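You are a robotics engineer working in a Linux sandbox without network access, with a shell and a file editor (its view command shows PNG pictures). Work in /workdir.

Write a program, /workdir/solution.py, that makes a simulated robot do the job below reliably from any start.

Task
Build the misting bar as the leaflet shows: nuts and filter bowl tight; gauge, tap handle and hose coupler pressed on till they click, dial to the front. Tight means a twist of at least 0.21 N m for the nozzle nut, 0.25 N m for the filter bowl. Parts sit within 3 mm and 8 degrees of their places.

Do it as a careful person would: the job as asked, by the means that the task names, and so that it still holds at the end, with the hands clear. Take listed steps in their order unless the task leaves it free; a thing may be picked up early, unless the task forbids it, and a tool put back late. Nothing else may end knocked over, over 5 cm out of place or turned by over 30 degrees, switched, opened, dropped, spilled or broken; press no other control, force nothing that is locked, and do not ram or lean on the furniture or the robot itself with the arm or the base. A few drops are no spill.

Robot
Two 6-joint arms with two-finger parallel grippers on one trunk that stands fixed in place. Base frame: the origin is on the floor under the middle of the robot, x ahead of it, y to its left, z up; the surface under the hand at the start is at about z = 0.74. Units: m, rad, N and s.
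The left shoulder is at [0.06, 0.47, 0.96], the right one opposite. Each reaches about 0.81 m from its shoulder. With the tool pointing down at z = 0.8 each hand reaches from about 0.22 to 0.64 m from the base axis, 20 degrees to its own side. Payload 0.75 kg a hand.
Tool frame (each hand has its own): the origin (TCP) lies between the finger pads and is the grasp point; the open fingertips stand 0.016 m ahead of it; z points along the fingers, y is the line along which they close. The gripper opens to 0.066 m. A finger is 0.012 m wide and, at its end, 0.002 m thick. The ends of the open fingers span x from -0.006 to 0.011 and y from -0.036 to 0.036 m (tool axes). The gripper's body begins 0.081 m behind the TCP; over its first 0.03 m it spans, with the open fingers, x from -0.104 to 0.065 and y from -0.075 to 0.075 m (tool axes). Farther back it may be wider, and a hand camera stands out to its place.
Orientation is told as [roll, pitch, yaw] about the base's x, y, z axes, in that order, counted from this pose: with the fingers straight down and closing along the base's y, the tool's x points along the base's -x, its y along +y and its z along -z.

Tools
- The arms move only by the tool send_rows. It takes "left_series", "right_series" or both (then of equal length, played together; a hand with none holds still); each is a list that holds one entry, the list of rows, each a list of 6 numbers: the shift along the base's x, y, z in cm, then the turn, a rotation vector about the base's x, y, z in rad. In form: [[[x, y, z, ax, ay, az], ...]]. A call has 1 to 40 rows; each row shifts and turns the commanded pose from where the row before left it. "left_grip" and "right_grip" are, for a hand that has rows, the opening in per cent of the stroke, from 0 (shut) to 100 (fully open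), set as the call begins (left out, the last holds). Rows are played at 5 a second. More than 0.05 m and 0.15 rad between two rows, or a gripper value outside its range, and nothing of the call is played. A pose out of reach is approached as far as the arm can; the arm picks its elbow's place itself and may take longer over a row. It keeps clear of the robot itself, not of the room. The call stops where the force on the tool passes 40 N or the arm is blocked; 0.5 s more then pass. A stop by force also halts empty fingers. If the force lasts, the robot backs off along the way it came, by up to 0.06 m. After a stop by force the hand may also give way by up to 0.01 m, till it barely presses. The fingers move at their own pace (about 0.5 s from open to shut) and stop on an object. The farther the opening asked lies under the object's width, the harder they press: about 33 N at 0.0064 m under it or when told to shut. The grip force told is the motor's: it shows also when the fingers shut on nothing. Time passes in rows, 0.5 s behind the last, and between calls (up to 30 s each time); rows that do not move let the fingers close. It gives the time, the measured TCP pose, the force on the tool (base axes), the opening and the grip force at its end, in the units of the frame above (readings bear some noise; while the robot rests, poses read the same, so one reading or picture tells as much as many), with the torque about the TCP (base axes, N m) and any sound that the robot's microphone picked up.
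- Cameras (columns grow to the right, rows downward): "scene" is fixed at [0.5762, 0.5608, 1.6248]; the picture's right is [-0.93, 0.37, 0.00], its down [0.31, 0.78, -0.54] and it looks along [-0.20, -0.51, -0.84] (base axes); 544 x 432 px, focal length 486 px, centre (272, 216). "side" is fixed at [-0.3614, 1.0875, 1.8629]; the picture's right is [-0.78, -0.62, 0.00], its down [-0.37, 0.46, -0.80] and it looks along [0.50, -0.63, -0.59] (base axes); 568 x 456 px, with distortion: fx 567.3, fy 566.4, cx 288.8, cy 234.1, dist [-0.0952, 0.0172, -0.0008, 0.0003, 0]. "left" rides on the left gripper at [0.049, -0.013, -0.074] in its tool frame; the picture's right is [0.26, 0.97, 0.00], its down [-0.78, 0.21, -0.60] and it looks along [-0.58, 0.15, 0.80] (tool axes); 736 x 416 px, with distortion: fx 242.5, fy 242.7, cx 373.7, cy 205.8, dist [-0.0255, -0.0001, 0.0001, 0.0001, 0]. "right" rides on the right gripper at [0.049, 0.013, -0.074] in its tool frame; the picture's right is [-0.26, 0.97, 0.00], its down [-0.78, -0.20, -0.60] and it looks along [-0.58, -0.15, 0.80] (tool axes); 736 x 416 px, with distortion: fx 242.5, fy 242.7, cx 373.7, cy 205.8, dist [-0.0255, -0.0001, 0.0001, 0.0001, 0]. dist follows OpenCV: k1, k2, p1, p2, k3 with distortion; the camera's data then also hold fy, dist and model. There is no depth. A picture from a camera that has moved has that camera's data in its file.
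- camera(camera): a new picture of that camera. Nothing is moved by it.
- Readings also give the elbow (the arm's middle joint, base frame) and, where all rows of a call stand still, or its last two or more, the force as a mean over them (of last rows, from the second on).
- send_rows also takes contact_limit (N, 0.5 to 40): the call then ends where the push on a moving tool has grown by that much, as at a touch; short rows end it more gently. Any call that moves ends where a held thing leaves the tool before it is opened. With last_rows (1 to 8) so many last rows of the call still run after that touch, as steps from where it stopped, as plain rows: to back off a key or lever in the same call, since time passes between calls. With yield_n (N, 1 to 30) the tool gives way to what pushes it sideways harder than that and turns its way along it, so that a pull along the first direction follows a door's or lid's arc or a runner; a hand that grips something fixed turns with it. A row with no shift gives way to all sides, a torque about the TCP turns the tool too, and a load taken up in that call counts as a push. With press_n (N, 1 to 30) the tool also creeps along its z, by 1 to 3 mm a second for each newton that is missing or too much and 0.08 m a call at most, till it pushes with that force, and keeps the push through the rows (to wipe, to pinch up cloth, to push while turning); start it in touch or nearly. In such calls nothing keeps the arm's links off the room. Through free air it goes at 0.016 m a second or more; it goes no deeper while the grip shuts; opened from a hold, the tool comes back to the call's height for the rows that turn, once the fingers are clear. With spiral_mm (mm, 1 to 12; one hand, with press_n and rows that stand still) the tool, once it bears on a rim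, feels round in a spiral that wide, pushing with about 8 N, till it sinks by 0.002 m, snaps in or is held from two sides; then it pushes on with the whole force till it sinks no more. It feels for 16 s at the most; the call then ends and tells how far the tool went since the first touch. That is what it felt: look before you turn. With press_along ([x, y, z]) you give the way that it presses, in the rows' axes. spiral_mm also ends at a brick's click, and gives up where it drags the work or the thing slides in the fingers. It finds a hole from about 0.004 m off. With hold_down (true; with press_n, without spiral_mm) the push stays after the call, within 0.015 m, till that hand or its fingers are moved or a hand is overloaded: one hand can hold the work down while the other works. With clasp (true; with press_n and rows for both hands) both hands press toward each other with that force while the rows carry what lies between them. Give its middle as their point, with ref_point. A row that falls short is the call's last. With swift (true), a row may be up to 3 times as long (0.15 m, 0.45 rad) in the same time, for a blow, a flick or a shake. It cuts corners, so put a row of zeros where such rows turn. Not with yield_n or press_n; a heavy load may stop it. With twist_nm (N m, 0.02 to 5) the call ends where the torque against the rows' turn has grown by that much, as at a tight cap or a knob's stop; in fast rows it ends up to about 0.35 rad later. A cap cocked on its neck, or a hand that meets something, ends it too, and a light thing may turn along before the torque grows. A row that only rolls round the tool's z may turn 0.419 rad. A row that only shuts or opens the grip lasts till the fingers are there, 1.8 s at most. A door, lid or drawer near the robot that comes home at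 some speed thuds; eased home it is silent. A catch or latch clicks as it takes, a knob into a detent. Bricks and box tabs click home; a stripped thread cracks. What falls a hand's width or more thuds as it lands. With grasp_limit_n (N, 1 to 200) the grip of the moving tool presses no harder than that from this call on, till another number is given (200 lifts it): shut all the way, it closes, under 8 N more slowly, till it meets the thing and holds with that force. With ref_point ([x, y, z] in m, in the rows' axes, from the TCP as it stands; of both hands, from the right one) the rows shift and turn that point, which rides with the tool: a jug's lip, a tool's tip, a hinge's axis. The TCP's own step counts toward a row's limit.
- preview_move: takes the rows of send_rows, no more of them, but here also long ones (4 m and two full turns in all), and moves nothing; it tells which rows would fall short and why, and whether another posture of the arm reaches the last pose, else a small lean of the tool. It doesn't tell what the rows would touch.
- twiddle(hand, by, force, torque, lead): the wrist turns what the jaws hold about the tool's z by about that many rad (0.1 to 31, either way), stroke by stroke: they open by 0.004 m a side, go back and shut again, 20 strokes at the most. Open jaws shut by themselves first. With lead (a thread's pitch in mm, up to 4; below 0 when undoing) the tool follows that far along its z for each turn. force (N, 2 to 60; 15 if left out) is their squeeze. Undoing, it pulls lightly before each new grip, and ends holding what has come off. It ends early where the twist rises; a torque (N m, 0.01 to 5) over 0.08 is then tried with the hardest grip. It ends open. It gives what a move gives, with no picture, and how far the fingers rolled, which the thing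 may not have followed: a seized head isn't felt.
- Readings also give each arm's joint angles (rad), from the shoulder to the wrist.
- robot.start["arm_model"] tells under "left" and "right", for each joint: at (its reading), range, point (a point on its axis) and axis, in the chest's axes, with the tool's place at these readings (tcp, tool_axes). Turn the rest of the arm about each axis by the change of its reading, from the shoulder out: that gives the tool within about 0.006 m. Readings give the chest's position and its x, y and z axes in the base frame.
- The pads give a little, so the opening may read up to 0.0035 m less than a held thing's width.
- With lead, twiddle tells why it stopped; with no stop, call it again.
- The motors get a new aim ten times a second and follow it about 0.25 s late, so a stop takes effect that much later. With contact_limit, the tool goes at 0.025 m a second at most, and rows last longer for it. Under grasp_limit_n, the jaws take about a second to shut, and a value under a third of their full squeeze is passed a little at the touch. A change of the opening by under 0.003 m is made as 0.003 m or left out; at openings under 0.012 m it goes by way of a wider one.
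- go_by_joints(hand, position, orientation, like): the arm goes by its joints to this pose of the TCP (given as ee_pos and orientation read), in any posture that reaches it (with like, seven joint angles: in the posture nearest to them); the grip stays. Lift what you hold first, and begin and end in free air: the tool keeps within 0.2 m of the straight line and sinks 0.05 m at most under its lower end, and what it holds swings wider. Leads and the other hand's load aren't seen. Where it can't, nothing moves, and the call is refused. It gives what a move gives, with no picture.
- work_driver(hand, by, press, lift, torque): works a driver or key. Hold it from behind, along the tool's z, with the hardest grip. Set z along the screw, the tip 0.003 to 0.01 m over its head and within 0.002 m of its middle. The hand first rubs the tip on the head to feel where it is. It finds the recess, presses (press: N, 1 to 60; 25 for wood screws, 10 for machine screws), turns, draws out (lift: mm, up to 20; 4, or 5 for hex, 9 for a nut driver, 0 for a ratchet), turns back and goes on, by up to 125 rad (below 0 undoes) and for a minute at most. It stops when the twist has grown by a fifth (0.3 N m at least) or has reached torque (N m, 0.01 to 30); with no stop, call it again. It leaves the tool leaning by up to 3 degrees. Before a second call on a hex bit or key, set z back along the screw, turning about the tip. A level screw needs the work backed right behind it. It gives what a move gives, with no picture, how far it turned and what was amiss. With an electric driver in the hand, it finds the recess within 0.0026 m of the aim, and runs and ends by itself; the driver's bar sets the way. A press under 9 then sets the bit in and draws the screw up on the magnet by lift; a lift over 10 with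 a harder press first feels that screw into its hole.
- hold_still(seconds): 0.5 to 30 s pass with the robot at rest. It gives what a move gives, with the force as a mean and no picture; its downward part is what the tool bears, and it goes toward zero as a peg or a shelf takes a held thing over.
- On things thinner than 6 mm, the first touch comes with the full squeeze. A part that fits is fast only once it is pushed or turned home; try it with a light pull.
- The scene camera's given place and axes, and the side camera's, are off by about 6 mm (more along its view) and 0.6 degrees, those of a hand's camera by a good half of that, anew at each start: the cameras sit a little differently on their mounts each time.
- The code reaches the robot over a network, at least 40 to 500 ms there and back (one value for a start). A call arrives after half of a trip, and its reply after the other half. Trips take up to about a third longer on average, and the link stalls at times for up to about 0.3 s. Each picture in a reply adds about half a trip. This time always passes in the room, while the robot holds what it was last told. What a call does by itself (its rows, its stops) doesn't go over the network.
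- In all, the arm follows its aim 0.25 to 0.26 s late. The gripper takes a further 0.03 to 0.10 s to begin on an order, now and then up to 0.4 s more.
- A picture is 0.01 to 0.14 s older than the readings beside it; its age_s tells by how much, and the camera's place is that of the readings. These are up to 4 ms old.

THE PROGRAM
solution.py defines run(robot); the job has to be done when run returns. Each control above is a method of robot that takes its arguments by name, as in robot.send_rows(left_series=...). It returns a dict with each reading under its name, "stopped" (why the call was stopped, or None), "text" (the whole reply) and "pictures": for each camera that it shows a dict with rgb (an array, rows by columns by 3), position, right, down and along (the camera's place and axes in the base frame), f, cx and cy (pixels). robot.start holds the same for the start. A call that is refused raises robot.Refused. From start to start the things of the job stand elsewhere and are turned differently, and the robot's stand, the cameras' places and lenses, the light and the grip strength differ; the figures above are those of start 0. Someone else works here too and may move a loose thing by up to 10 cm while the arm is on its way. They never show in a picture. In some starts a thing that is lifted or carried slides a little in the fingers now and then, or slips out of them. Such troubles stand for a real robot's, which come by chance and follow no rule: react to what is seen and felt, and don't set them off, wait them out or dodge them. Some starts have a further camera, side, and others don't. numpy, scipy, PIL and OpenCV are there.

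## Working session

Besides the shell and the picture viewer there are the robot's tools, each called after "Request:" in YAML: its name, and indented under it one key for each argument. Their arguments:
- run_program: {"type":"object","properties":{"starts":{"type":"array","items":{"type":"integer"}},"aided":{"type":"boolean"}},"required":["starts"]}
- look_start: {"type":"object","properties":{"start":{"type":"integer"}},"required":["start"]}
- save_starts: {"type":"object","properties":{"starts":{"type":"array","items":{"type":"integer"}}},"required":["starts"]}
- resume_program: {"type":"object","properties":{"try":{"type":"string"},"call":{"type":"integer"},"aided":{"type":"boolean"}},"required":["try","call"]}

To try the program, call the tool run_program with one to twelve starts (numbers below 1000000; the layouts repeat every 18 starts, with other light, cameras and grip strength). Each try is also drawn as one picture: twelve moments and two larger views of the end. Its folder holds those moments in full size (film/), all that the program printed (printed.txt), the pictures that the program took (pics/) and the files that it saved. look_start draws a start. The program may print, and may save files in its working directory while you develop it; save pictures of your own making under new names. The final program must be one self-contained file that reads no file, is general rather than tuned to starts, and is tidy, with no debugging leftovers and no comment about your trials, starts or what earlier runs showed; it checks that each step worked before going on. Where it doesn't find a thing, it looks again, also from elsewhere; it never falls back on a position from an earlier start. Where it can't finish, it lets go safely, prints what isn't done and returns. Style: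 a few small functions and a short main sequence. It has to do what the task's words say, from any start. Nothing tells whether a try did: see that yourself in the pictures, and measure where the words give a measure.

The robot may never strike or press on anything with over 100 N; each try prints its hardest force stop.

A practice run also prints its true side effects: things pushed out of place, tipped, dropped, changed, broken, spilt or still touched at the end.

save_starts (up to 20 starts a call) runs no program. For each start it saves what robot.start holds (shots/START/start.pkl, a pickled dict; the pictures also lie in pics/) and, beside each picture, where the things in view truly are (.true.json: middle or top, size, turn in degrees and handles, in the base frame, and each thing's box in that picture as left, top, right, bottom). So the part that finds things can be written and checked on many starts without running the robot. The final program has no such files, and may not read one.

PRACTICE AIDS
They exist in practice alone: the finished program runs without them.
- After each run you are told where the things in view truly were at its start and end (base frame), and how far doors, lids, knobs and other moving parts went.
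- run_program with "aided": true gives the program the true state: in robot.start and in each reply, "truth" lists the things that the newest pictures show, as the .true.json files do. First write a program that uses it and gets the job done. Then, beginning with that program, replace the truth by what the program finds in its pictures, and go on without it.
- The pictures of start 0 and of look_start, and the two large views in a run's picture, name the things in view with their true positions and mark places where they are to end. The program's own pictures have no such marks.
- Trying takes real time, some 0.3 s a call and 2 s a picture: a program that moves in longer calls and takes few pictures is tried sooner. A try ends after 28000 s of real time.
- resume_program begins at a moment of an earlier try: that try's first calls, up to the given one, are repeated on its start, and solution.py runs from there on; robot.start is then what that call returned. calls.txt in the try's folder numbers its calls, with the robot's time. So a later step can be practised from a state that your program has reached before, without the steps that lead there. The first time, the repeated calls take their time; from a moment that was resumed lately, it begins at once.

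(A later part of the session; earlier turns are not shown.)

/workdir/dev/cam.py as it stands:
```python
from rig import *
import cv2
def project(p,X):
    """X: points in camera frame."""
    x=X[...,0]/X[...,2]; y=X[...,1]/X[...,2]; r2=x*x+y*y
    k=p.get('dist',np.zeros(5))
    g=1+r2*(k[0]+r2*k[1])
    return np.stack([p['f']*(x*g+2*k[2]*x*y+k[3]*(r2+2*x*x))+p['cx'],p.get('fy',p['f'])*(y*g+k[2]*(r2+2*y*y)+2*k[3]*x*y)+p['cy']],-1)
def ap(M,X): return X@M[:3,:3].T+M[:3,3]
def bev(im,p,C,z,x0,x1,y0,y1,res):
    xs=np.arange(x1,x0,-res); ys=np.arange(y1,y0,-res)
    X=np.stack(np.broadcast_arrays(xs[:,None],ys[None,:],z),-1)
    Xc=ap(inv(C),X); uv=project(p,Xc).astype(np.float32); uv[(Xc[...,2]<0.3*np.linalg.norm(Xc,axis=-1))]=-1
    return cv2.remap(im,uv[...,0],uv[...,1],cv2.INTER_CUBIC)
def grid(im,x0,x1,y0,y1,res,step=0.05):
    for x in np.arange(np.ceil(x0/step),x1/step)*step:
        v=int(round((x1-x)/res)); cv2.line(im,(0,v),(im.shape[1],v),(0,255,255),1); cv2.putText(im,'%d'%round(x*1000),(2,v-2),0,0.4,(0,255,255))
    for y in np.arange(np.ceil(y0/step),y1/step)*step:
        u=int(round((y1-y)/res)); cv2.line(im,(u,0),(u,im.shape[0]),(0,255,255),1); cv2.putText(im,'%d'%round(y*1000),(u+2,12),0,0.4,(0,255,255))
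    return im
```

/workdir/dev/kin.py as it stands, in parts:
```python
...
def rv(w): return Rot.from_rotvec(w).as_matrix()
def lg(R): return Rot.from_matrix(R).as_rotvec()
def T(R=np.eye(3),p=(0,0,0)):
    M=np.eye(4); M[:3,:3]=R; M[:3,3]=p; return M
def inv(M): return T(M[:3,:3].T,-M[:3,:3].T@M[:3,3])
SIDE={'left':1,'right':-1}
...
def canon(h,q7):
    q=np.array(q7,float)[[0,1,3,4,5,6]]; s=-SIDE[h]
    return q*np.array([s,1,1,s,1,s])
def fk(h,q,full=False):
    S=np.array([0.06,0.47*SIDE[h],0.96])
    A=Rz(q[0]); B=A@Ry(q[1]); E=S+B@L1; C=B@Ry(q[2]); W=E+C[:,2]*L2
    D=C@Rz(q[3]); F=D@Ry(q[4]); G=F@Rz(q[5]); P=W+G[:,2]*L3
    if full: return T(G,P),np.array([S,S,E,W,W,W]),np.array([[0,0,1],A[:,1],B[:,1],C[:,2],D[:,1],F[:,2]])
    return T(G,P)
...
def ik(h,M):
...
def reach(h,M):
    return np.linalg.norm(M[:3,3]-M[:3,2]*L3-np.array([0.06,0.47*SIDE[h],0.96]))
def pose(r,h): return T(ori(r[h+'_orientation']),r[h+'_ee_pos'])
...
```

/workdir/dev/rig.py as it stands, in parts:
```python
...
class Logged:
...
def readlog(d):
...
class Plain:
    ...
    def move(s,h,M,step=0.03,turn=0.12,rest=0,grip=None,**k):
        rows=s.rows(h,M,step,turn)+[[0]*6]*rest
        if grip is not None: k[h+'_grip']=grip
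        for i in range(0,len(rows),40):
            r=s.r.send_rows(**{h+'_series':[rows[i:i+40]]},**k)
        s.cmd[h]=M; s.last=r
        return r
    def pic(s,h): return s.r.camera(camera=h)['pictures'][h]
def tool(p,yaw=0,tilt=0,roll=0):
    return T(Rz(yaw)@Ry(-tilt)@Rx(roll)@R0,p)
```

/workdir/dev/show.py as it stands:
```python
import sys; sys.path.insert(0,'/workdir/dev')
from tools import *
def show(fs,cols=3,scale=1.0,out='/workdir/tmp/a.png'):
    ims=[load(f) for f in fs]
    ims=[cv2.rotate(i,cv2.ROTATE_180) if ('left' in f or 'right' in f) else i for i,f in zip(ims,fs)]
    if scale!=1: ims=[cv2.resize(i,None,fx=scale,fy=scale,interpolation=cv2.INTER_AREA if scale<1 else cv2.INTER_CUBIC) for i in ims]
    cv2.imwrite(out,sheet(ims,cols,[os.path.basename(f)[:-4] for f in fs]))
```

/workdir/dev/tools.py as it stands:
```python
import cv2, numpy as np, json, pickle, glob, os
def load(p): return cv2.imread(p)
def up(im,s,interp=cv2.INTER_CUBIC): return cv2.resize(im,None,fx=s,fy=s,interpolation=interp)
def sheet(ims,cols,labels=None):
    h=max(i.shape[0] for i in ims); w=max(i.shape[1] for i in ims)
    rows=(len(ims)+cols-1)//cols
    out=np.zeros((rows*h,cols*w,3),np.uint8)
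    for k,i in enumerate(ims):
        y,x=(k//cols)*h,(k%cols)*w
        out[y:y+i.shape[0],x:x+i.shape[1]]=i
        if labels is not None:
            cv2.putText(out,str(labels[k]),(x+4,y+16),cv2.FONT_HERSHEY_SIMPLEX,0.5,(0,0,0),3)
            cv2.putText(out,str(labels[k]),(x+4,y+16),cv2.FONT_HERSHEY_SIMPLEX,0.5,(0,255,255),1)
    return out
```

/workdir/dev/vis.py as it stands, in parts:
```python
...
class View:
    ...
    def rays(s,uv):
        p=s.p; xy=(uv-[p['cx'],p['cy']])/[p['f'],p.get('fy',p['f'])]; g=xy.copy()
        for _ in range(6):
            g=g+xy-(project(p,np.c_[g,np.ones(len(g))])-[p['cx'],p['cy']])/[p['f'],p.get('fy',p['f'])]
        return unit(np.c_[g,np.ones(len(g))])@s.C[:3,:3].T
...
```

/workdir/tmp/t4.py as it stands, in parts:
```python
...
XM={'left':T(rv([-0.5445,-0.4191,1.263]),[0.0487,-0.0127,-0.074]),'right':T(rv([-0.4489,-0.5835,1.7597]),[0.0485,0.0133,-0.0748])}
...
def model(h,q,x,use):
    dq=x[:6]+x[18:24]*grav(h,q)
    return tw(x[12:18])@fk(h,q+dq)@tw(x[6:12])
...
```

View /workdir/tmp/a.png

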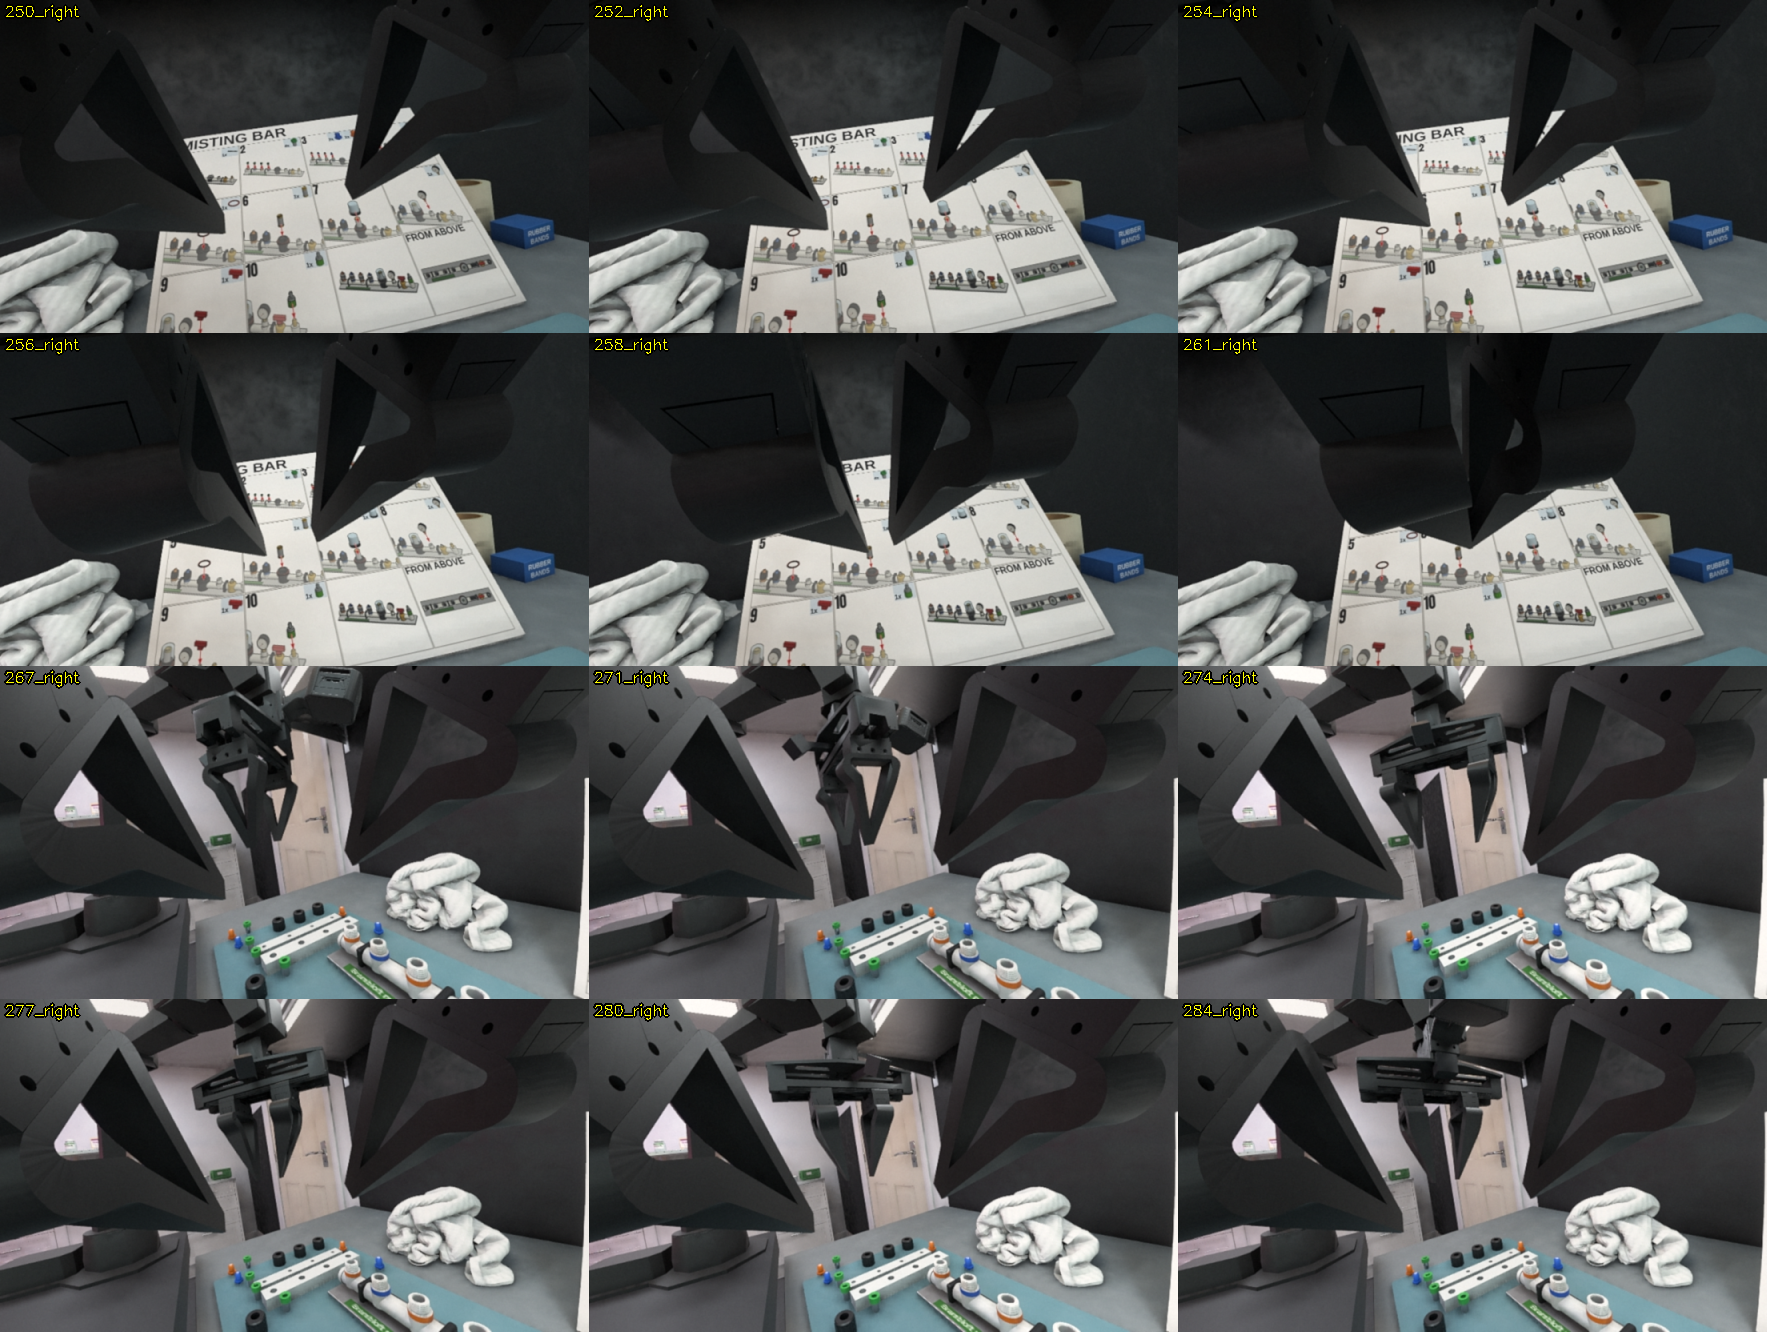

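```bash
cd /workdir; cat > tmp/t5.py <<'E'
exec(open('tmp/t4.py').read().split("for use in(")[0])
for run in('start4','start7'):
  log=readlog('runs/003_'+run)
  for h in SIDE:
    X=XM[h]; W=[d for d in D if run in d['name'] and d['hand']==h and d['good']>0.62 and d['n']>350]
    Pt=[d['B']@d['C']@inv(X) for d in W]
    sig=np.r_[[0.1]*6,[0.01]*3,[0.01]*3,[0.01]*3,[0.02]*3,[0.0]*6]+1e-9
    for src in('joints','ee','cam'):
        Q=[ik(h,d['B']@d['read']@inv(X)) if src=='cam' else ik(h,pose(d['r'],h)) if src=='ee' else canon(h,d['r'][h+'_joint angles']) for d in W]
        def res(u):
            x=u*sig; r=[]
            for q,P in zip(Q,Pt):
                M=model(h,q,x,0); r.append(np.r_[(M-P)[:3,3]/0.0005,lg(M[:3,:3]@P[:3,:3].T)/0.003])
            return np.r_[np.concatenate(r),u]
        s=least_squares(res,np.zeros(24),loss='soft_l1'); x=s.x*sig; r=s.fun[:-24].reshape(-1,6)
        print(run,h,src,'rms mm',(r[:,:3].std(0)*0.5).round(2),'deg',np.degrees(r[:,3:].std(0)*0.003).round(2))
    x[6:12]=0
    true=lambda r: model(h,canon(h,r[h+'_joint angles']),x,0)
    c1=true(log[0][2]); c0=pose(log[0][2],h); e0=[];e1=[]
    for n,kw,r in log:
        if h+'_series' in kw:
            for row in kw[h+'_series'][0]:
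                row=np.array(row); c0=T(rv(row[3:])@c0[:3,:3],c0[:3,3]+row[:3]/100); c1=T(rv(row[3:])@c1[:3,:3],c1[:3,3]+row[:3]/100)
            for c,P,e in((c0,pose(r,h),e0),(c1,true(r),e1)): e.append(np.r_[(P-c)[:3,3],lg(P[:3,:3]@c[:3,:3].T)])
    print('   read-cmd',(np.mean(e0,0)*1000).round(1),(np.std(e0,0)*1000).round(1)); print('   true-cmd',(np.mean(e1,0)*1000).round(1),(np.std(e1,0)*1000).round(1))
E
python3 tmp/t5.py
cat > solution.py <<'E'
import sys; sys.path.insert(0,'/workdir/dev')
from rig import *
def run(robot):
    robot=Logged(robot); A=Plain(robot)
    out={}
    h='left'
    M0=tool([0.45,0.2,0.90],-0.5,0.2)
    A.move(h,M0); q0=ik(h,M0)
    def go(qs):
        rows=[]
        for q in qs:
            M=fk(h,q); rows+=A.rows(h,M,0.05,0.15); A.cmd[h]=M
        r=robot.send_rows(left_series=[rows]); return canon(h,r[h+'_joint angles'])
    one=np.ones(6)
    go([q0-0.05*one])
    out['small']=[(q0+d*one,go([q0+d*one])) for d in np.r_[np.arange(-10,40,1.5)]/1000]
    for name,path in dict(fast=[-40,0],slow=[-40,-30,-20,-15,-10,-5,0],vslow=[-40,-30,-20]+list(range(-15,1)),dith=[-30,27,-24,21,-18,15,-12,9,-6,3,0],dith2=[-20,-20,17,17,-14,-14,11,11,-8,-8,5,5,-2,-2,0]).items():
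        out[name]=[]
        for k in range(12):
            q=q0+(k//2)*0.0037*one
            out[name].append((q,go([q+d*one/1000 for d in path])))
    pickle.dump(out,open('fr.pkl','wb'))
E
```

```text
start4 left joints rms mm [0.32 0.29 0.36] deg [0.06 0.05 0.07]
start4 left ee rms mm [0.24 0.24 0.18] deg [0.05 0.05 0.06]
start4 left cam rms mm [0.22 0.25 0.18] deg [0.04 0.04 0.05]
   read-cmd [-0.3  1.  -2.3  6.4  9.5 -1.5] [ 2.4  1.7  5.5 12.  12.1  4.3]
   true-cmd [ 0.4  1.9 -2.8  3.8 10.4  8.4] [ 2.2  1.9  5.7 24.   9.4  7.2]
start4 right joints rms mm [0.28 0.31 0.31] deg [0.04 0.08 0.08]
start4 right ee rms mm [0.25 0.23 0.25] deg [0.05 0.08 0.07]
start4 right cam rms mm [0.24 0.22 0.21] deg [0.04 0.08 0.07]
   read-cmd [-2.8 -1.  -1.9 -1.4 13.9  1.9] [ 1.7  1.7  5.8 14.1 16.8  5.3]
   true-cmd [ -2.9  -2.   -1.9 -19.4   9.8  17.4] [ 1.8  2.1  6.  18.8 21.4 10. ]
start7 left joints rms mm [0.33 0.26 0.45] deg [0.07 0.06 0.1 ]
start7 left ee rms mm [0.26 0.24 0.29] deg [0.05 0.06 0.09]
start7 left cam rms mm [0.27 0.29 0.32] deg [0.06 0.05 0.08]
   read-cmd [-3.5  3.2 -5.1  8.2  7.2 -4. ] [ 1.8  1.6  4.6 11.1  8.9  4.1]
   true-cmd [-0.8  5.2 -6.7 24.2 12.7 -0.4] [ 3.2  4.2  5.4 52.5 35.8 14.6]
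start7 right joints rms mm [0.31 0.37 0.38] deg [0.07 0.09 0.09]
start7 right ee rms mm [0.28 0.28 0.19] deg [0.07 0.08 0.09]
start7 right cam rms mm [0.34 0.23 0.26] deg [0.06 0.07 0.08]
   read-cmd [-0.5 -2.4 -3.1 -0.6 13.4  3.2] [ 2.1  1.9  6.7 12.1 19.6  5.3]
   true-cmd [ -0.9  -2.4  -2.5 -30.8   6.7  31.8] [ 3.1  3.9  6.6 44.6 26.1 16.2]
```

Request:
run_program:
  starts: [4]
  aided: true

```text
start 4: the program ran to its end; ended at 213 s after 96 calls; force stops 0; side effects: none; picture: runs/005_start4/film.png
truly, at the start (base frame, m): misting manifold middle [0.445, -0.03, 0.78], turned -90.0 degrees; tip strainer middle [0.31, 0.409, 0.762], turned 147.0 degrees; misting nozzle middle [0.269, 0.406, 0.76], turned 122.0 degrees; tip strainer middle [0.296, 0.283, 0.762], turned -10.0 degrees; misting nozzle middle [0.276, 0.359, 0.76], turned 93.0 degrees; tip strainer middle [0.296, 0.33, 0.762], turned -10.0 degrees; misting nozzle middle [0.535, 0.313, 0.76], turned -36.0 degrees; tip strainer middle [0.329, 0.223, 0.762], turned 79.0 degrees; misting nozzle middle [0.536, 0.203, 0.76], turned -18.0 degrees; sealing ring middle [0.415, -0.33, 0.759], turned -90.0 degrees; filter screen middle [0.454, -0.396, 0.775], turned -80.0 degrees; nozzle nut middle [0.273, 0.212, 0.761], turned 58.0 degrees; nozzle nut middle [0.38, 0.372, 0.761], turned -90.0 degrees; nozzle nut middle [0.44, 0.372, 0.761], turned -90.0 degrees; nozzle nut middle [0.5, 0.372, 0.761], turned -90.0 degrees; filter bowl middle [0.318, -0.261, 0.776], turned -177.0 degrees
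truly, at the end (base frame, m): misting manifold middle [0.445, -0.03, 0.78], turned -90.0 degrees; tip strainer middle [0.31, 0.409, 0.762], turned 147.0 degrees; misting nozzle middle [0.269, 0.406, 0.76], turned 122.0 degrees; tip strainer middle [0.296, 0.283, 0.762], turned -10.0 degrees; misting nozzle middle [0.276, 0.359, 0.76], turned 93.0 degrees; tip strainer middle [0.296, 0.33, 0.762], turned -10.0 degrees; misting nozzle middle [0.535, 0.313, 0.76], turned -36.0 degrees; tip strainer middle [0.329, 0.223, 0.762], turned 79.0 degrees; misting nozzle middle [0.536, 0.203, 0.76], turned -18.0 degrees; sealing ring middle [0.415, -0.33, 0.759], turned -90.0 degrees; filter screen middle [0.454, -0.396, 0.775], turned -80.0 degrees; nozzle nut middle [0.273, 0.212, 0.761], turned 58.0 degrees; nozzle nut middle [0.38, 0.372, 0.761], turned -90.0 degrees; nozzle nut middle [0.44, 0.372, 0.761], turned -90.0 degrees; nozzle nut middle [0.5, 0.372, 0.761], turned -90.0 degrees; filter bowl middle [0.318, -0.261, 0.776], turned -177.0 degrees
```

```bash
cd /workdir; python3 -c "
import sys; sys.path.insert(0,'dev')
from rig import *
import glob
o=pickle.load(open(sorted(glob.glob('runs/*/fr.pkl'))[-1],'rb'))
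for k,v in o.items():
    print(k)
    for j in range(6):
        if k=='small': print('  ',j,' '.join('%3d'%round((s[1]-v[0][1])[j]*1000) for s in v))
        else: print('  ',j,' '.join('%3d'%round((s[1]-s[0])[j]*1000) for s in v),' sd %.1f'%np.std([(s[1]-s[0])[j]*1000 for s in v]))
"
```

```text
small
   0   0   0   0   0   2   4   5   7   7  11  11  12  14  16  18  19  23  25  25  25  26  28  30  30  30  32  35  39  40  40  40  44  46  47
   1   0   2   2   2   2   5   5   9   9   9  11  11  11  14  16  16  19  21  21  23  25  28  28  28  28  33  33  33  35  35  37  38  38  42
   2   0   9  14  21  23  24  30  30  30  38  40  40  42  45  45  51  51  51  51  51  51  51  56  58  58  59  61  65  65  66  68  70  71  73
   3   0   0   7   7  14  14  14  14  16  18  19  21  21  26  28  28  28  28  30  37  37  37  37  42  44  44  44  44  44  49  49  49  49  56
   4   0   0  -4  -4  -4  -4  -4   3   5  -2  12   8   8  12  10   7  17  15  15  17  17  19  19  21  22  22  22  26  29  29  31  31  31  35
   5   0   3   1   1   7   8  12  14  15  17  19  21  22  24  24  24  29  31  31  29  29  33  34  34  34  36  41  45  48  48  47  52  54  54
fast
   0   2   2   4   4   2   6   4   9   0   5   7   5  sd 2.3
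   1  -3  -6  -9 -12  -1  -6  -2 -12 -16 -11  -5 -17  sd 5.0
   2   0   2   0   8  -4  10  -4   7  11   3   2   9  sd 5.1
   3 -19 -19 -18 -18 -19 -22 -18 -22 -19 -20 -19 -21  sd 1.4
   4 -12  -8  -2  -7  -6 -12  -5  -9  -9  -4  -7  -2  sd 3.2
   5  10   9  16  11   9  14  10  17  10  12  10  13  sd 2.6
slow
   0   2   4   2   2   6   4   9   4   7   1   5   2  sd 2.3
   1 -12  -8  -5  -5  -8  -8 -10 -10 -13 -11 -14 -12  sd 2.9
   2   2   2   1   1   4   4  14   8  11  11   7   9  sd 4.2
   3 -19 -21 -16 -18 -19 -17 -18 -18 -19 -17 -19 -21  sd 1.5
   4  -1  -5  -9  -9 -12  -6 -16  -9 -11 -11  -5 -12  sd 3.9
   5   9  16   6  18  10  16  20  17  17  12  15  13  sd 4.0
vslow
   0   6   2   9   5   8   9  12  14  15  17  19  21  sd 5.5
   1  -6 -13 -17 -17 -17 -17 -23 -23 -28 -23 -26 -21  sd 5.8
   2   7  12  17  21  17  17  17  21  27  20  23  18  sd 5.0
   3 -18 -16 -20 -20 -15 -20 -20 -16 -24 -24 -24 -23  sd 3.1
   4  -6 -10 -17 -17 -17 -10 -10  -9 -16  -9 -10 -10  sd 3.6
   5  17  10  27  18  19  23  22  24  31  31  34  29  sd 6.5
dith
   0  22  20  21  23  20  25  26  23  22  22  25  21  sd 1.9
   1   1 -12 -16 -12 -12  -6 -10 -12  -9 -13 -16 -17  sd 4.8
   2  16  23  22  21  20  11  14  24  22  25  25  14  sd 4.5
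   3 -25 -25 -25 -25 -20 -22 -20 -20 -24 -22 -21 -19  sd 2.3
   4  -5  -8  -3  -7  -5   1   2  -3   0   0  -5  -2  sd 3.1
   5  36  35  33  33  28  33  34  31  35  36  32  31  sd 2.3
dith2
   0  22  25  21  23  30  23  21  19  21  22  23  26  sd 2.6
   1 -10  -8  -7  -5 -13 -20 -10  -7  -9  -6  -5 -12  sd 4.2
   2  11  12  10  14  25  27  10  19  27  13  16  20  sd 6.3
   3 -16 -16 -23 -18 -24 -20 -18 -18 -20 -22 -21 -24  sd 2.6
   4  -3   2   7   4  -1  -3   0  -2  -2   1   2   2  sd 3.0
   5  28  33  28  27  36  28  27  27  24  28  27  38  sd 4.0
```

```bash
cd /workdir; python3 -c "
import sys; sys.path.insert(0,'dev')
from rig import *
log=readlog('runs/005_start4'); h='left'
c=pose(log[0][2],h); E=[]
for n,kw,r in log[1:]:
    for row in kw[h+'_series'][0]:
        row=np.array(row); c=T(rv(row[3:])@c[:3,:3],c[:3,3]+row[:3]/100)
    P=pose(r,h); E.append(np.r_[(P-c)[:3,3]*1000,lg(P[:3,:3]@c[:3,:3].T)*1000,r[h+'_contact_force']])
E=np.array(E)
for name,a,b in(('small',2,36),('fast',36,48),('slow',48,60),('vslow',60,72),('dith',72,84),('dith2',84,96)):
    print(name)
    for j,l in enumerate('x y z rx ry rz fx fy fz'.split()):
        if j<6 or name=='small': print('  %2s'%l,' '.join('%4.1f'%v if j<3 or j>5 else '%4d'%v for v in E[a:b,j]),' sd %.1f'%E[a:b,j].std())
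print(log[5][2]['text'][-600:])
print(log[5][1])
"
```

```text
small
   x  3.2  1.3  1.1 -0.3  0.0  0.2 -0.1 -1.4 -0.8 -1.2 -2.9 -2.2 -1.9 -2.1 -1.5 -1.3 -2.2 -1.5 -1.1 -0.7 -0.5 -0.3 -1.0 -0.2 -0.4 -0.3 -0.2 -0.7 -0.9 -0.3 -0.8 -0.8 -0.2 -0.6  sd 1.1
   y -2.0 -1.3 -1.3 -1.0 -1.2 -1.1 -0.3 -0.4 -1.0  0.1  1.1 -0.2  0.1  1.2  0.3  0.4  2.0  0.9 -0.1 -0.6 -1.1 -0.7 -0.5 -0.6 -1.2 -1.6 -1.4 -0.7 -0.6 -0.8 -0.9 -0.6 -0.6 -0.1  sd 0.8
   z  5.3  3.4  2.7  1.4  2.3  1.1  1.0  0.2  1.1 -0.0 -0.1  0.8  1.4 -0.3  0.4  0.5  0.0  0.2  1.2  1.5  1.9  1.4  0.9  1.6  2.4  1.4  1.6  2.0  1.7  2.4  2.2  2.3  2.8  1.6  sd 1.1
  rx  -20  -19  -16  -14  -12  -12  -13  -12  -12  -13   -6  -10  -13   -6  -10  -14   -8  -12  -15  -12  -15  -14  -15  -14  -15  -17  -17  -18  -17  -15  -17  -17  -19  -15  sd 3.3
  ry   -1    3   -1    0   -2   -2    0    6    3    0    9    3    3    5    2    0    7    4    1   -1   -3    0    0   -5   -4   -3   -3   -1    0   -3   -2   -3   -3   -2  sd 3.7
  rz    5    0    2    3   -1   -2   -4   -3   -4   -2   -4   -5   -5   -6   -5   -4   -1   -1   -3   -4   -2   -1    0   -3   -2   -3   -2   -3   -4   -6   -4   -2   -3   -4  sd 2.6
  fx -0.5  0.5 -0.3  0.8  0.2 -0.6  0.5 -1.6  0.8  0.8 -3.1 -1.6  0.5 -1.5  0.0  0.6 -2.0  0.7  0.7 -0.5  0.3  0.1  1.3 -0.5  0.5 -0.5 -0.8  0.4 -0.6  0.6 -0.3  0.8  1.6 -0.5  sd 1.0
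  fy -0.6  0.4 -0.1 -0.3 -0.4 -0.6 -0.7  0.4 -0.6 -0.7  1.8  0.7 -0.7  1.5 -0.3 -0.4  1.1 -0.7 -0.4  0.5  0.2  0.1 -0.2 -1.1  0.1 -0.1  0.0 -0.4 -0.4  0.2  0.8  0.2 -0.3  0.5  sd 0.6
  fz  0.6  1.3  0.9  1.6  1.4  1.4  0.1 -0.2  0.9  0.7  0.8  0.1  1.6  0.7  1.3  1.0 -0.6  1.3  1.2  0.4  1.0  0.5  2.0  1.0  0.5  0.4  1.5  1.1 -0.3  0.0  0.9  0.7  1.1  1.5  sd 0.6
fast
   x  0.2 -0.4 -0.2 -1.5  0.9 -1.5  1.0  0.6 -2.6 -0.4  0.6 -2.0  sd 1.1
   y -2.7 -2.1 -0.7  0.1 -2.7  0.4 -2.1  0.4 -1.6 -0.4 -0.6 -0.0  sd 1.1
   z  2.0  3.5  4.6  3.5  2.9  0.9  2.9  4.7  4.5  4.6  2.8  6.0  sd 1.3
  rx  -21  -20  -17  -17  -20  -18  -18  -23  -20  -20  -19  -19  sd 1.7
  ry   -3   -1    0   -1   -1    2   -1   -1   -2    0   -1    0  sd 1.4
  rz    0    2   -2    1    4    2    3    2    0    4    5    2  sd 2.2
slow
   x -1.0 -0.6 -0.3  0.1  0.5  0.0 -0.5 -1.6 -0.6 -2.1 -1.2 -1.3  sd 0.7
   y -1.3 -1.7 -1.8 -2.2 -1.0 -0.5  1.6 -0.6  0.9 -0.6 -0.2 -1.8  sd 1.1
   z  5.2  3.7  2.0  2.3  3.5  3.6  1.7  2.8  2.9  2.5  5.0  3.5  sd 1.0
  rx  -18  -19  -17  -17  -22  -16  -16  -15  -18  -16  -20  -21  sd 2.0
  ry    0    0   -1   -3   -5   -4   -2    0    0   -1   -3   -3  sd 1.7
  rz    4   -1    3   -6    2   -3   -3   -5   -1    0    0   -2  sd 3.2
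vslow
   x -0.8 -2.0 -1.1 -2.2 -1.0 -2.1 -1.0 -1.4 -1.6 -0.8 -0.9  1.2  sd 0.9
   y  1.1 -0.5  1.7  1.2  2.0  2.7  3.1  5.3  4.9  5.5  6.1  6.9  sd 2.2
   z  1.5  3.4  3.1  3.2  3.7  3.7  5.8  5.2  6.0  5.0  6.5  5.5  sd 1.4
  rx  -12  -17  -19  -19  -18  -17  -20  -15  -23  -20  -20  -21  sd 2.9
  ry    2   -3   -3   -3   -7    0   -4   -3   -5    0   -2   -3  sd 2.4
  rz   -3   -1   -6   -3   -3   -2   -1    0   -3   -3   -2    2  sd 2.2
dith
   x -0.2 -1.1 -1.6 -0.4 -1.4  1.2  0.8 -1.6 -1.9 -3.1 -1.2  0.5  sd 1.2
   y  7.8  7.6  8.9  8.5  8.0  8.5  9.9 10.1  9.6 10.1 10.0  7.6  sd 1.0
   z -4.1 -1.1  0.7 -0.2 -0.6 -0.1  0.7 -0.9 -1.5 -1.9  0.7  4.4  sd 1.9
  rx   -6  -11  -10  -12   -8   -8   -6   -6   -7   -4  -10  -12  sd 2.5
  ry   17   11   12   12   11   11   12   13   18   20    9    2  sd 4.4
  rz   -3   -2    2    2    0    1    2    2   -1   -2    1    0  sd 2.1
dith2
   x  1.6  1.6 -0.3 -0.1 -0.9 -2.1  1.3 -1.0 -3.7 -0.2 -0.9 -1.4  sd 1.5
   y  7.8  9.8  8.2  9.6 13.3 10.8  7.3  8.4  9.6  7.9  9.1 10.0  sd 1.6
   z  1.3  0.6 -0.3 -2.0 -1.4  1.3  2.3 -1.4 -3.2 -1.0 -1.8  0.2  sd 1.5
  rx   -7   -3   -7   -2   -6   -8  -11   -6   -4   -9   -5   -8  sd 2.4
  ry    5    8   19   18   18   10    6   13   19   15   18   16  sd 5.1
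  rz    1    0    6    6    7    5    4    1    6    5    6    1  sd 2.5
grip_force: 0.1
left_joint angles: [0.618, 0.351, 0.0, 1.625, -0.005, 0.937, 0.126]
left_elbow: [0.1901, 0.378, 1.2209]
right_ee_pos: [0.2773, -0.0793, 1.0669]
right_orientation: [-0.014, 0.005, 0.003]
right_contact_force: [-0.7, -0.1, -0.3]
right_ft_torque: [0.04, -0.01, 0.01]
right_grip_width: 0.066
right_grip_force: 0.0
right_joint angles: [1.065, 0.328, 0.0, 1.103, -0.002, 1.726, 1.059]
right_elbow: [0.1341, -0.3359, 1.2249]
left joints allow a turn about the tool's z of: [3.142, -2.793]
chest position: [-0.0001, -0.0, 0.9601]
chest axes: [[1.0, 0.0, 0.0], [0.0, 1.0, 0.0], [0.0, 0.0, 1.0]]
{'left_series': [[[np.float64(-0.01263346305300228), np.float64(0.1277397866336516), np.float64(-0.1258255486443538), np.float64(0.004034889130865066), np.float64(0.0026722784387402613), np.float64(-0.0005326521288736672)]]]}
```

```bash
cd /workdir; python3 -c "
import sys; sys.path.insert(0,'dev')
from show import *
from rig import *
log=readlog('runs/004_start4'); last=None
for n,kw,r in log:
    if 'clock' in r: last=r
    for h,p in r['pictures'].items():
        if h in SIDE and n=='camera': print(p['file'][-13:],last[h+'_grip_width'],end='; ')
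d='runs/004_start4/pics/'
def crop(f,x0,y0,x1,y1,s): 
    im=cv2.rotate(load(d+f),cv2.ROTATE_180)[y0:y1,x0:x1]
    return up((255*(im/255.)**0.55).astype(np.uint8),s)
a=crop('274_right.png',220,0,440,240,4)
b=crop('271_right.png',220,0,440,240,4)
c=crop('267_right.png',0,0,736,330,2.39)
cv2.imwrite('tmp/a.png',np.vstack([np.hstack([a,b])[:,:c.shape[1]],c]))
"
```

```text
/231_left.png 0.066; /233_left.png 0.053; /235_left.png 0.04; /238_left.png 0.026; /240_left.png 0.013; /242_left.png 0.0; /244_left.png 0.066; 250_right.png 0.066; 252_right.png 0.053; 254_right.png 0.04; 256_right.png 0.026; 258_right.png 0.013; 261_right.png 0.0; 263_right.png 0.066; 267_right.png 0.066; 271_right.png 0.066; 274_right.png 0.066; 277_right.png 0.066; 280_right.png 0.066; 284_right.png 0.066; 287_right.png 0.066; 
```

View /workdir/tmp/a.png

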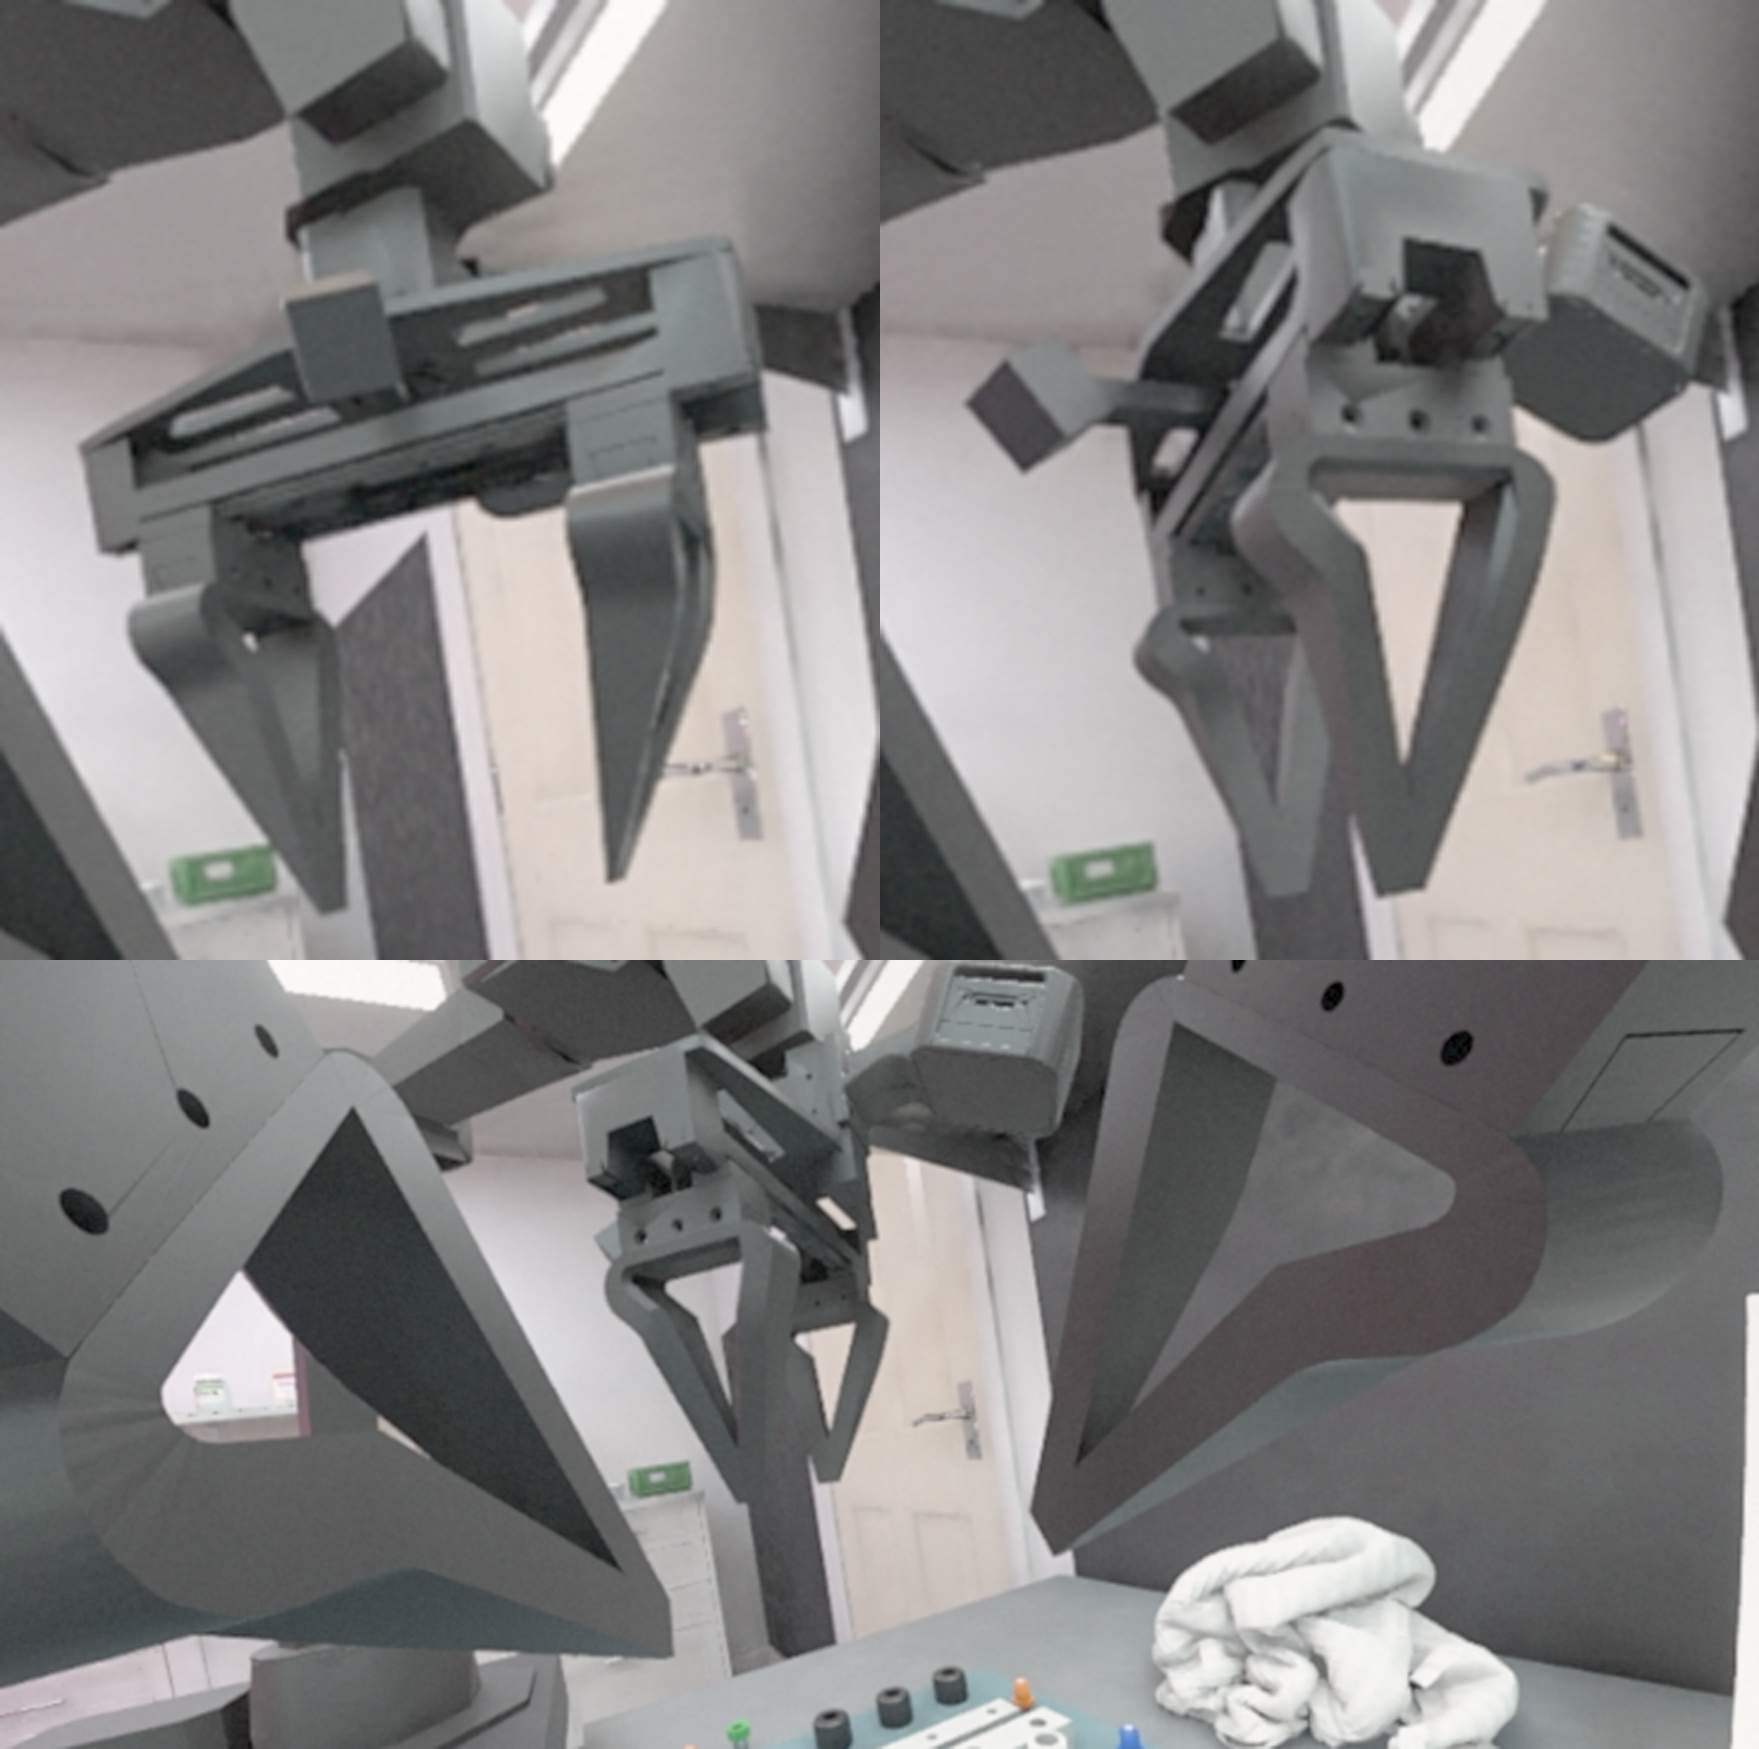

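```bash
cd /workdir; cat > tmp/t6.py <<'E'
import sys; sys.path.insert(0,'/workdir/dev')
from vis import *
log=readlog('runs/004_start4'); p=[p for n,kw,r in log for h,p in r['pictures'].items() if '267_' in p['file']][0]
X=T(rv(np.radians([.2,-.5,0])),np.array([-3.1,-1.2,-1.6])/1000)@T(rv([-0.4489,-0.5835,1.7597]),[0.0485,0.0133,-0.0748])
V=View(p,cv2.imread(p['file'])[...,::-1],X)
def bp(u,v,y):
    uv=np.array([[735-((u+.5)/2.39-.5),415-((v-960+.5)/2.39-.5)]]); d=V.rays(uv)[0]; return (X[:3,3]+d*(y-X[1,3])/d[1])*1000
for n,a,b in[('tipfar',(670,1602),(1032,1508)),('tipnear',(672,1657),(1057,1553)),('break',(415,1568),(1320,1365)),('fartop',(390,1085),(1118,1050)),('holetip',(622,1572),(1078,1467)),('holetop',(353,1108),(1175,1022)),('holebreak',(380,1432),(1278,1268)),('bulge',(200,1632),(1470,1335)),('bulge',(100,1530),(1530,1280)),('bulge',(60,1400),(1545,1210)),('base',(75,1340),(1510,1135))]:
    print(n,bp(*a,0.033).round(1),bp(*b,-0.033).round(1))
E
python3 tmp/t6.py
```

```text
tipfar [ 0.6 33.  13.1] [ -2.2 -33.   15.4]
tipnear [10.3 33.  11.9] [  7.8 -33.   14.8]
break [ 25.5  33.  -46.7] [ 22.1 -33.  -43.3]
fartop [ -5.9  33.  -60.4] [-17.3 -33.  -53.7]
holetip [  7.3  33.  -10.8] [  3.4 -33.   -4.8]
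holetop [  1.   33.  -61.5] [ -9.8 -33.  -58.3]
holebreak [ 19.6  33.  -51.8] [ 13.8 -33.  -47. ]
bulge [ 33.3  33.  -56.8] [ 28.6 -33.  -51.9]
bulge [ 31.7  33.  -61. ] [ 28.7 -33.  -56.2]
bulge [ 28.6  33.  -63.8] [ 26.6 -33.  -59.5]
base [ 26.6  33.  -64.4] [ 22.2 -33.  -61.7]
```

```bash
cd /workdir; cat > solution.py <<'E'
import sys; sys.path.insert(0,'/workdir/dev')
from rig import *
def run(robot):
    robot=Logged(robot); A=Plain(robot)
    tr=robot.start['truth']
    m=[t for t in tr if t['name']=='misting manifold'][0]['centre']
    rng=np.random.default_rng(int(m[0]*1000+m[1]*100))
    park={'left':tool([0.3,0.5,1.0]),'right':tool([0.3,-0.5,1.0])}
    A.move('right',park['right'])
    def look(h,aim,d0,d1,zmin,tmax=0.7):
        for k in range(3000):
            yaw=rng.uniform(-1.6,1.6); tilt=rng.uniform(-0.25,tmax)
            M=tool([0,0,0],yaw,tilt)
            d=M[:3,:3]@np.array([-0.28,0.1*SIDE[h],0.955])
            M[:3,3]=aim-d*rng.uniform(d0,d1)-M[:3,:3]@[0.049,-0.013*SIDE[h],-0.074]
            if M[2,3]<zmin or reach(h,M)>0.595 or reach(h,M)<0.27: continue
            q=ik(h,M)
            if abs(q[5])>2.6 or abs(q[3])>1.2 or q[4]<0.4 or M[0,3]>m[0]+0.08: continue
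            if min((M@[0.07,y,-0.09,1])[2] for y in(-.08,.08))<0.83: continue
            up=A.cmd[h].copy(); up[2,3]=max(up[2,3],0.87); A.move(h,up,0.045)
            up=M.copy(); up[2,3]=max(up[2,3],0.87); A.move(h,up,0.045,0.14)
            A.move(h,M,rest=1); A.pic(h); return
    for h in SIDE:
        s=SIDE[h]
        for y in(0.33,0.25,0.15,0.08): look(h,np.array([m[0]-0.02,m[1]+y*s,0.77]),0.2,0.28,0.9,0.3)
        A.move(h,tool([m[0]-0.12,m[1]+0.08*s,0.9],-0.3*s,-0.3))
        A.move(h,tool([m[0]-0.13,m[1]+0.08*s,0.83],-0.3*s,-0.3))
        for g in (80,60,40,20,100):
            A.move(h,A.cmd[h],rest=2,grip=g); A.pic(h)
        if h=='left':
            for name in('tip strainer','misting nozzle','nozzle nut'):
                for t in sorted([t for t in tr if t['name']==name],key=lambda t:-t['tilt'])[:2]:
                    for k in range(2): look(h,np.array(t['centre']),0.10,0.15,0.815)
        else:
            for c in [t['centre'] for t in tr if t['name'] in('filter screen','filter bowl','sealing ring')]+[[m[0]-0.12,m[1]-0.28,0.76],[m[0]-0.03,m[1]-0.385,0.78],[m[0]-0.12,m[1]-0.385,0.76]]:
                for k in range(3): look(h,np.array(c),0.12,0.19,0.855,0.9)
        M=A.cmd[h].copy(); M[2,3]+=0.05; A.move(h,M)
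        A.move(h,park[h])
E
```

```text
(no output)
```

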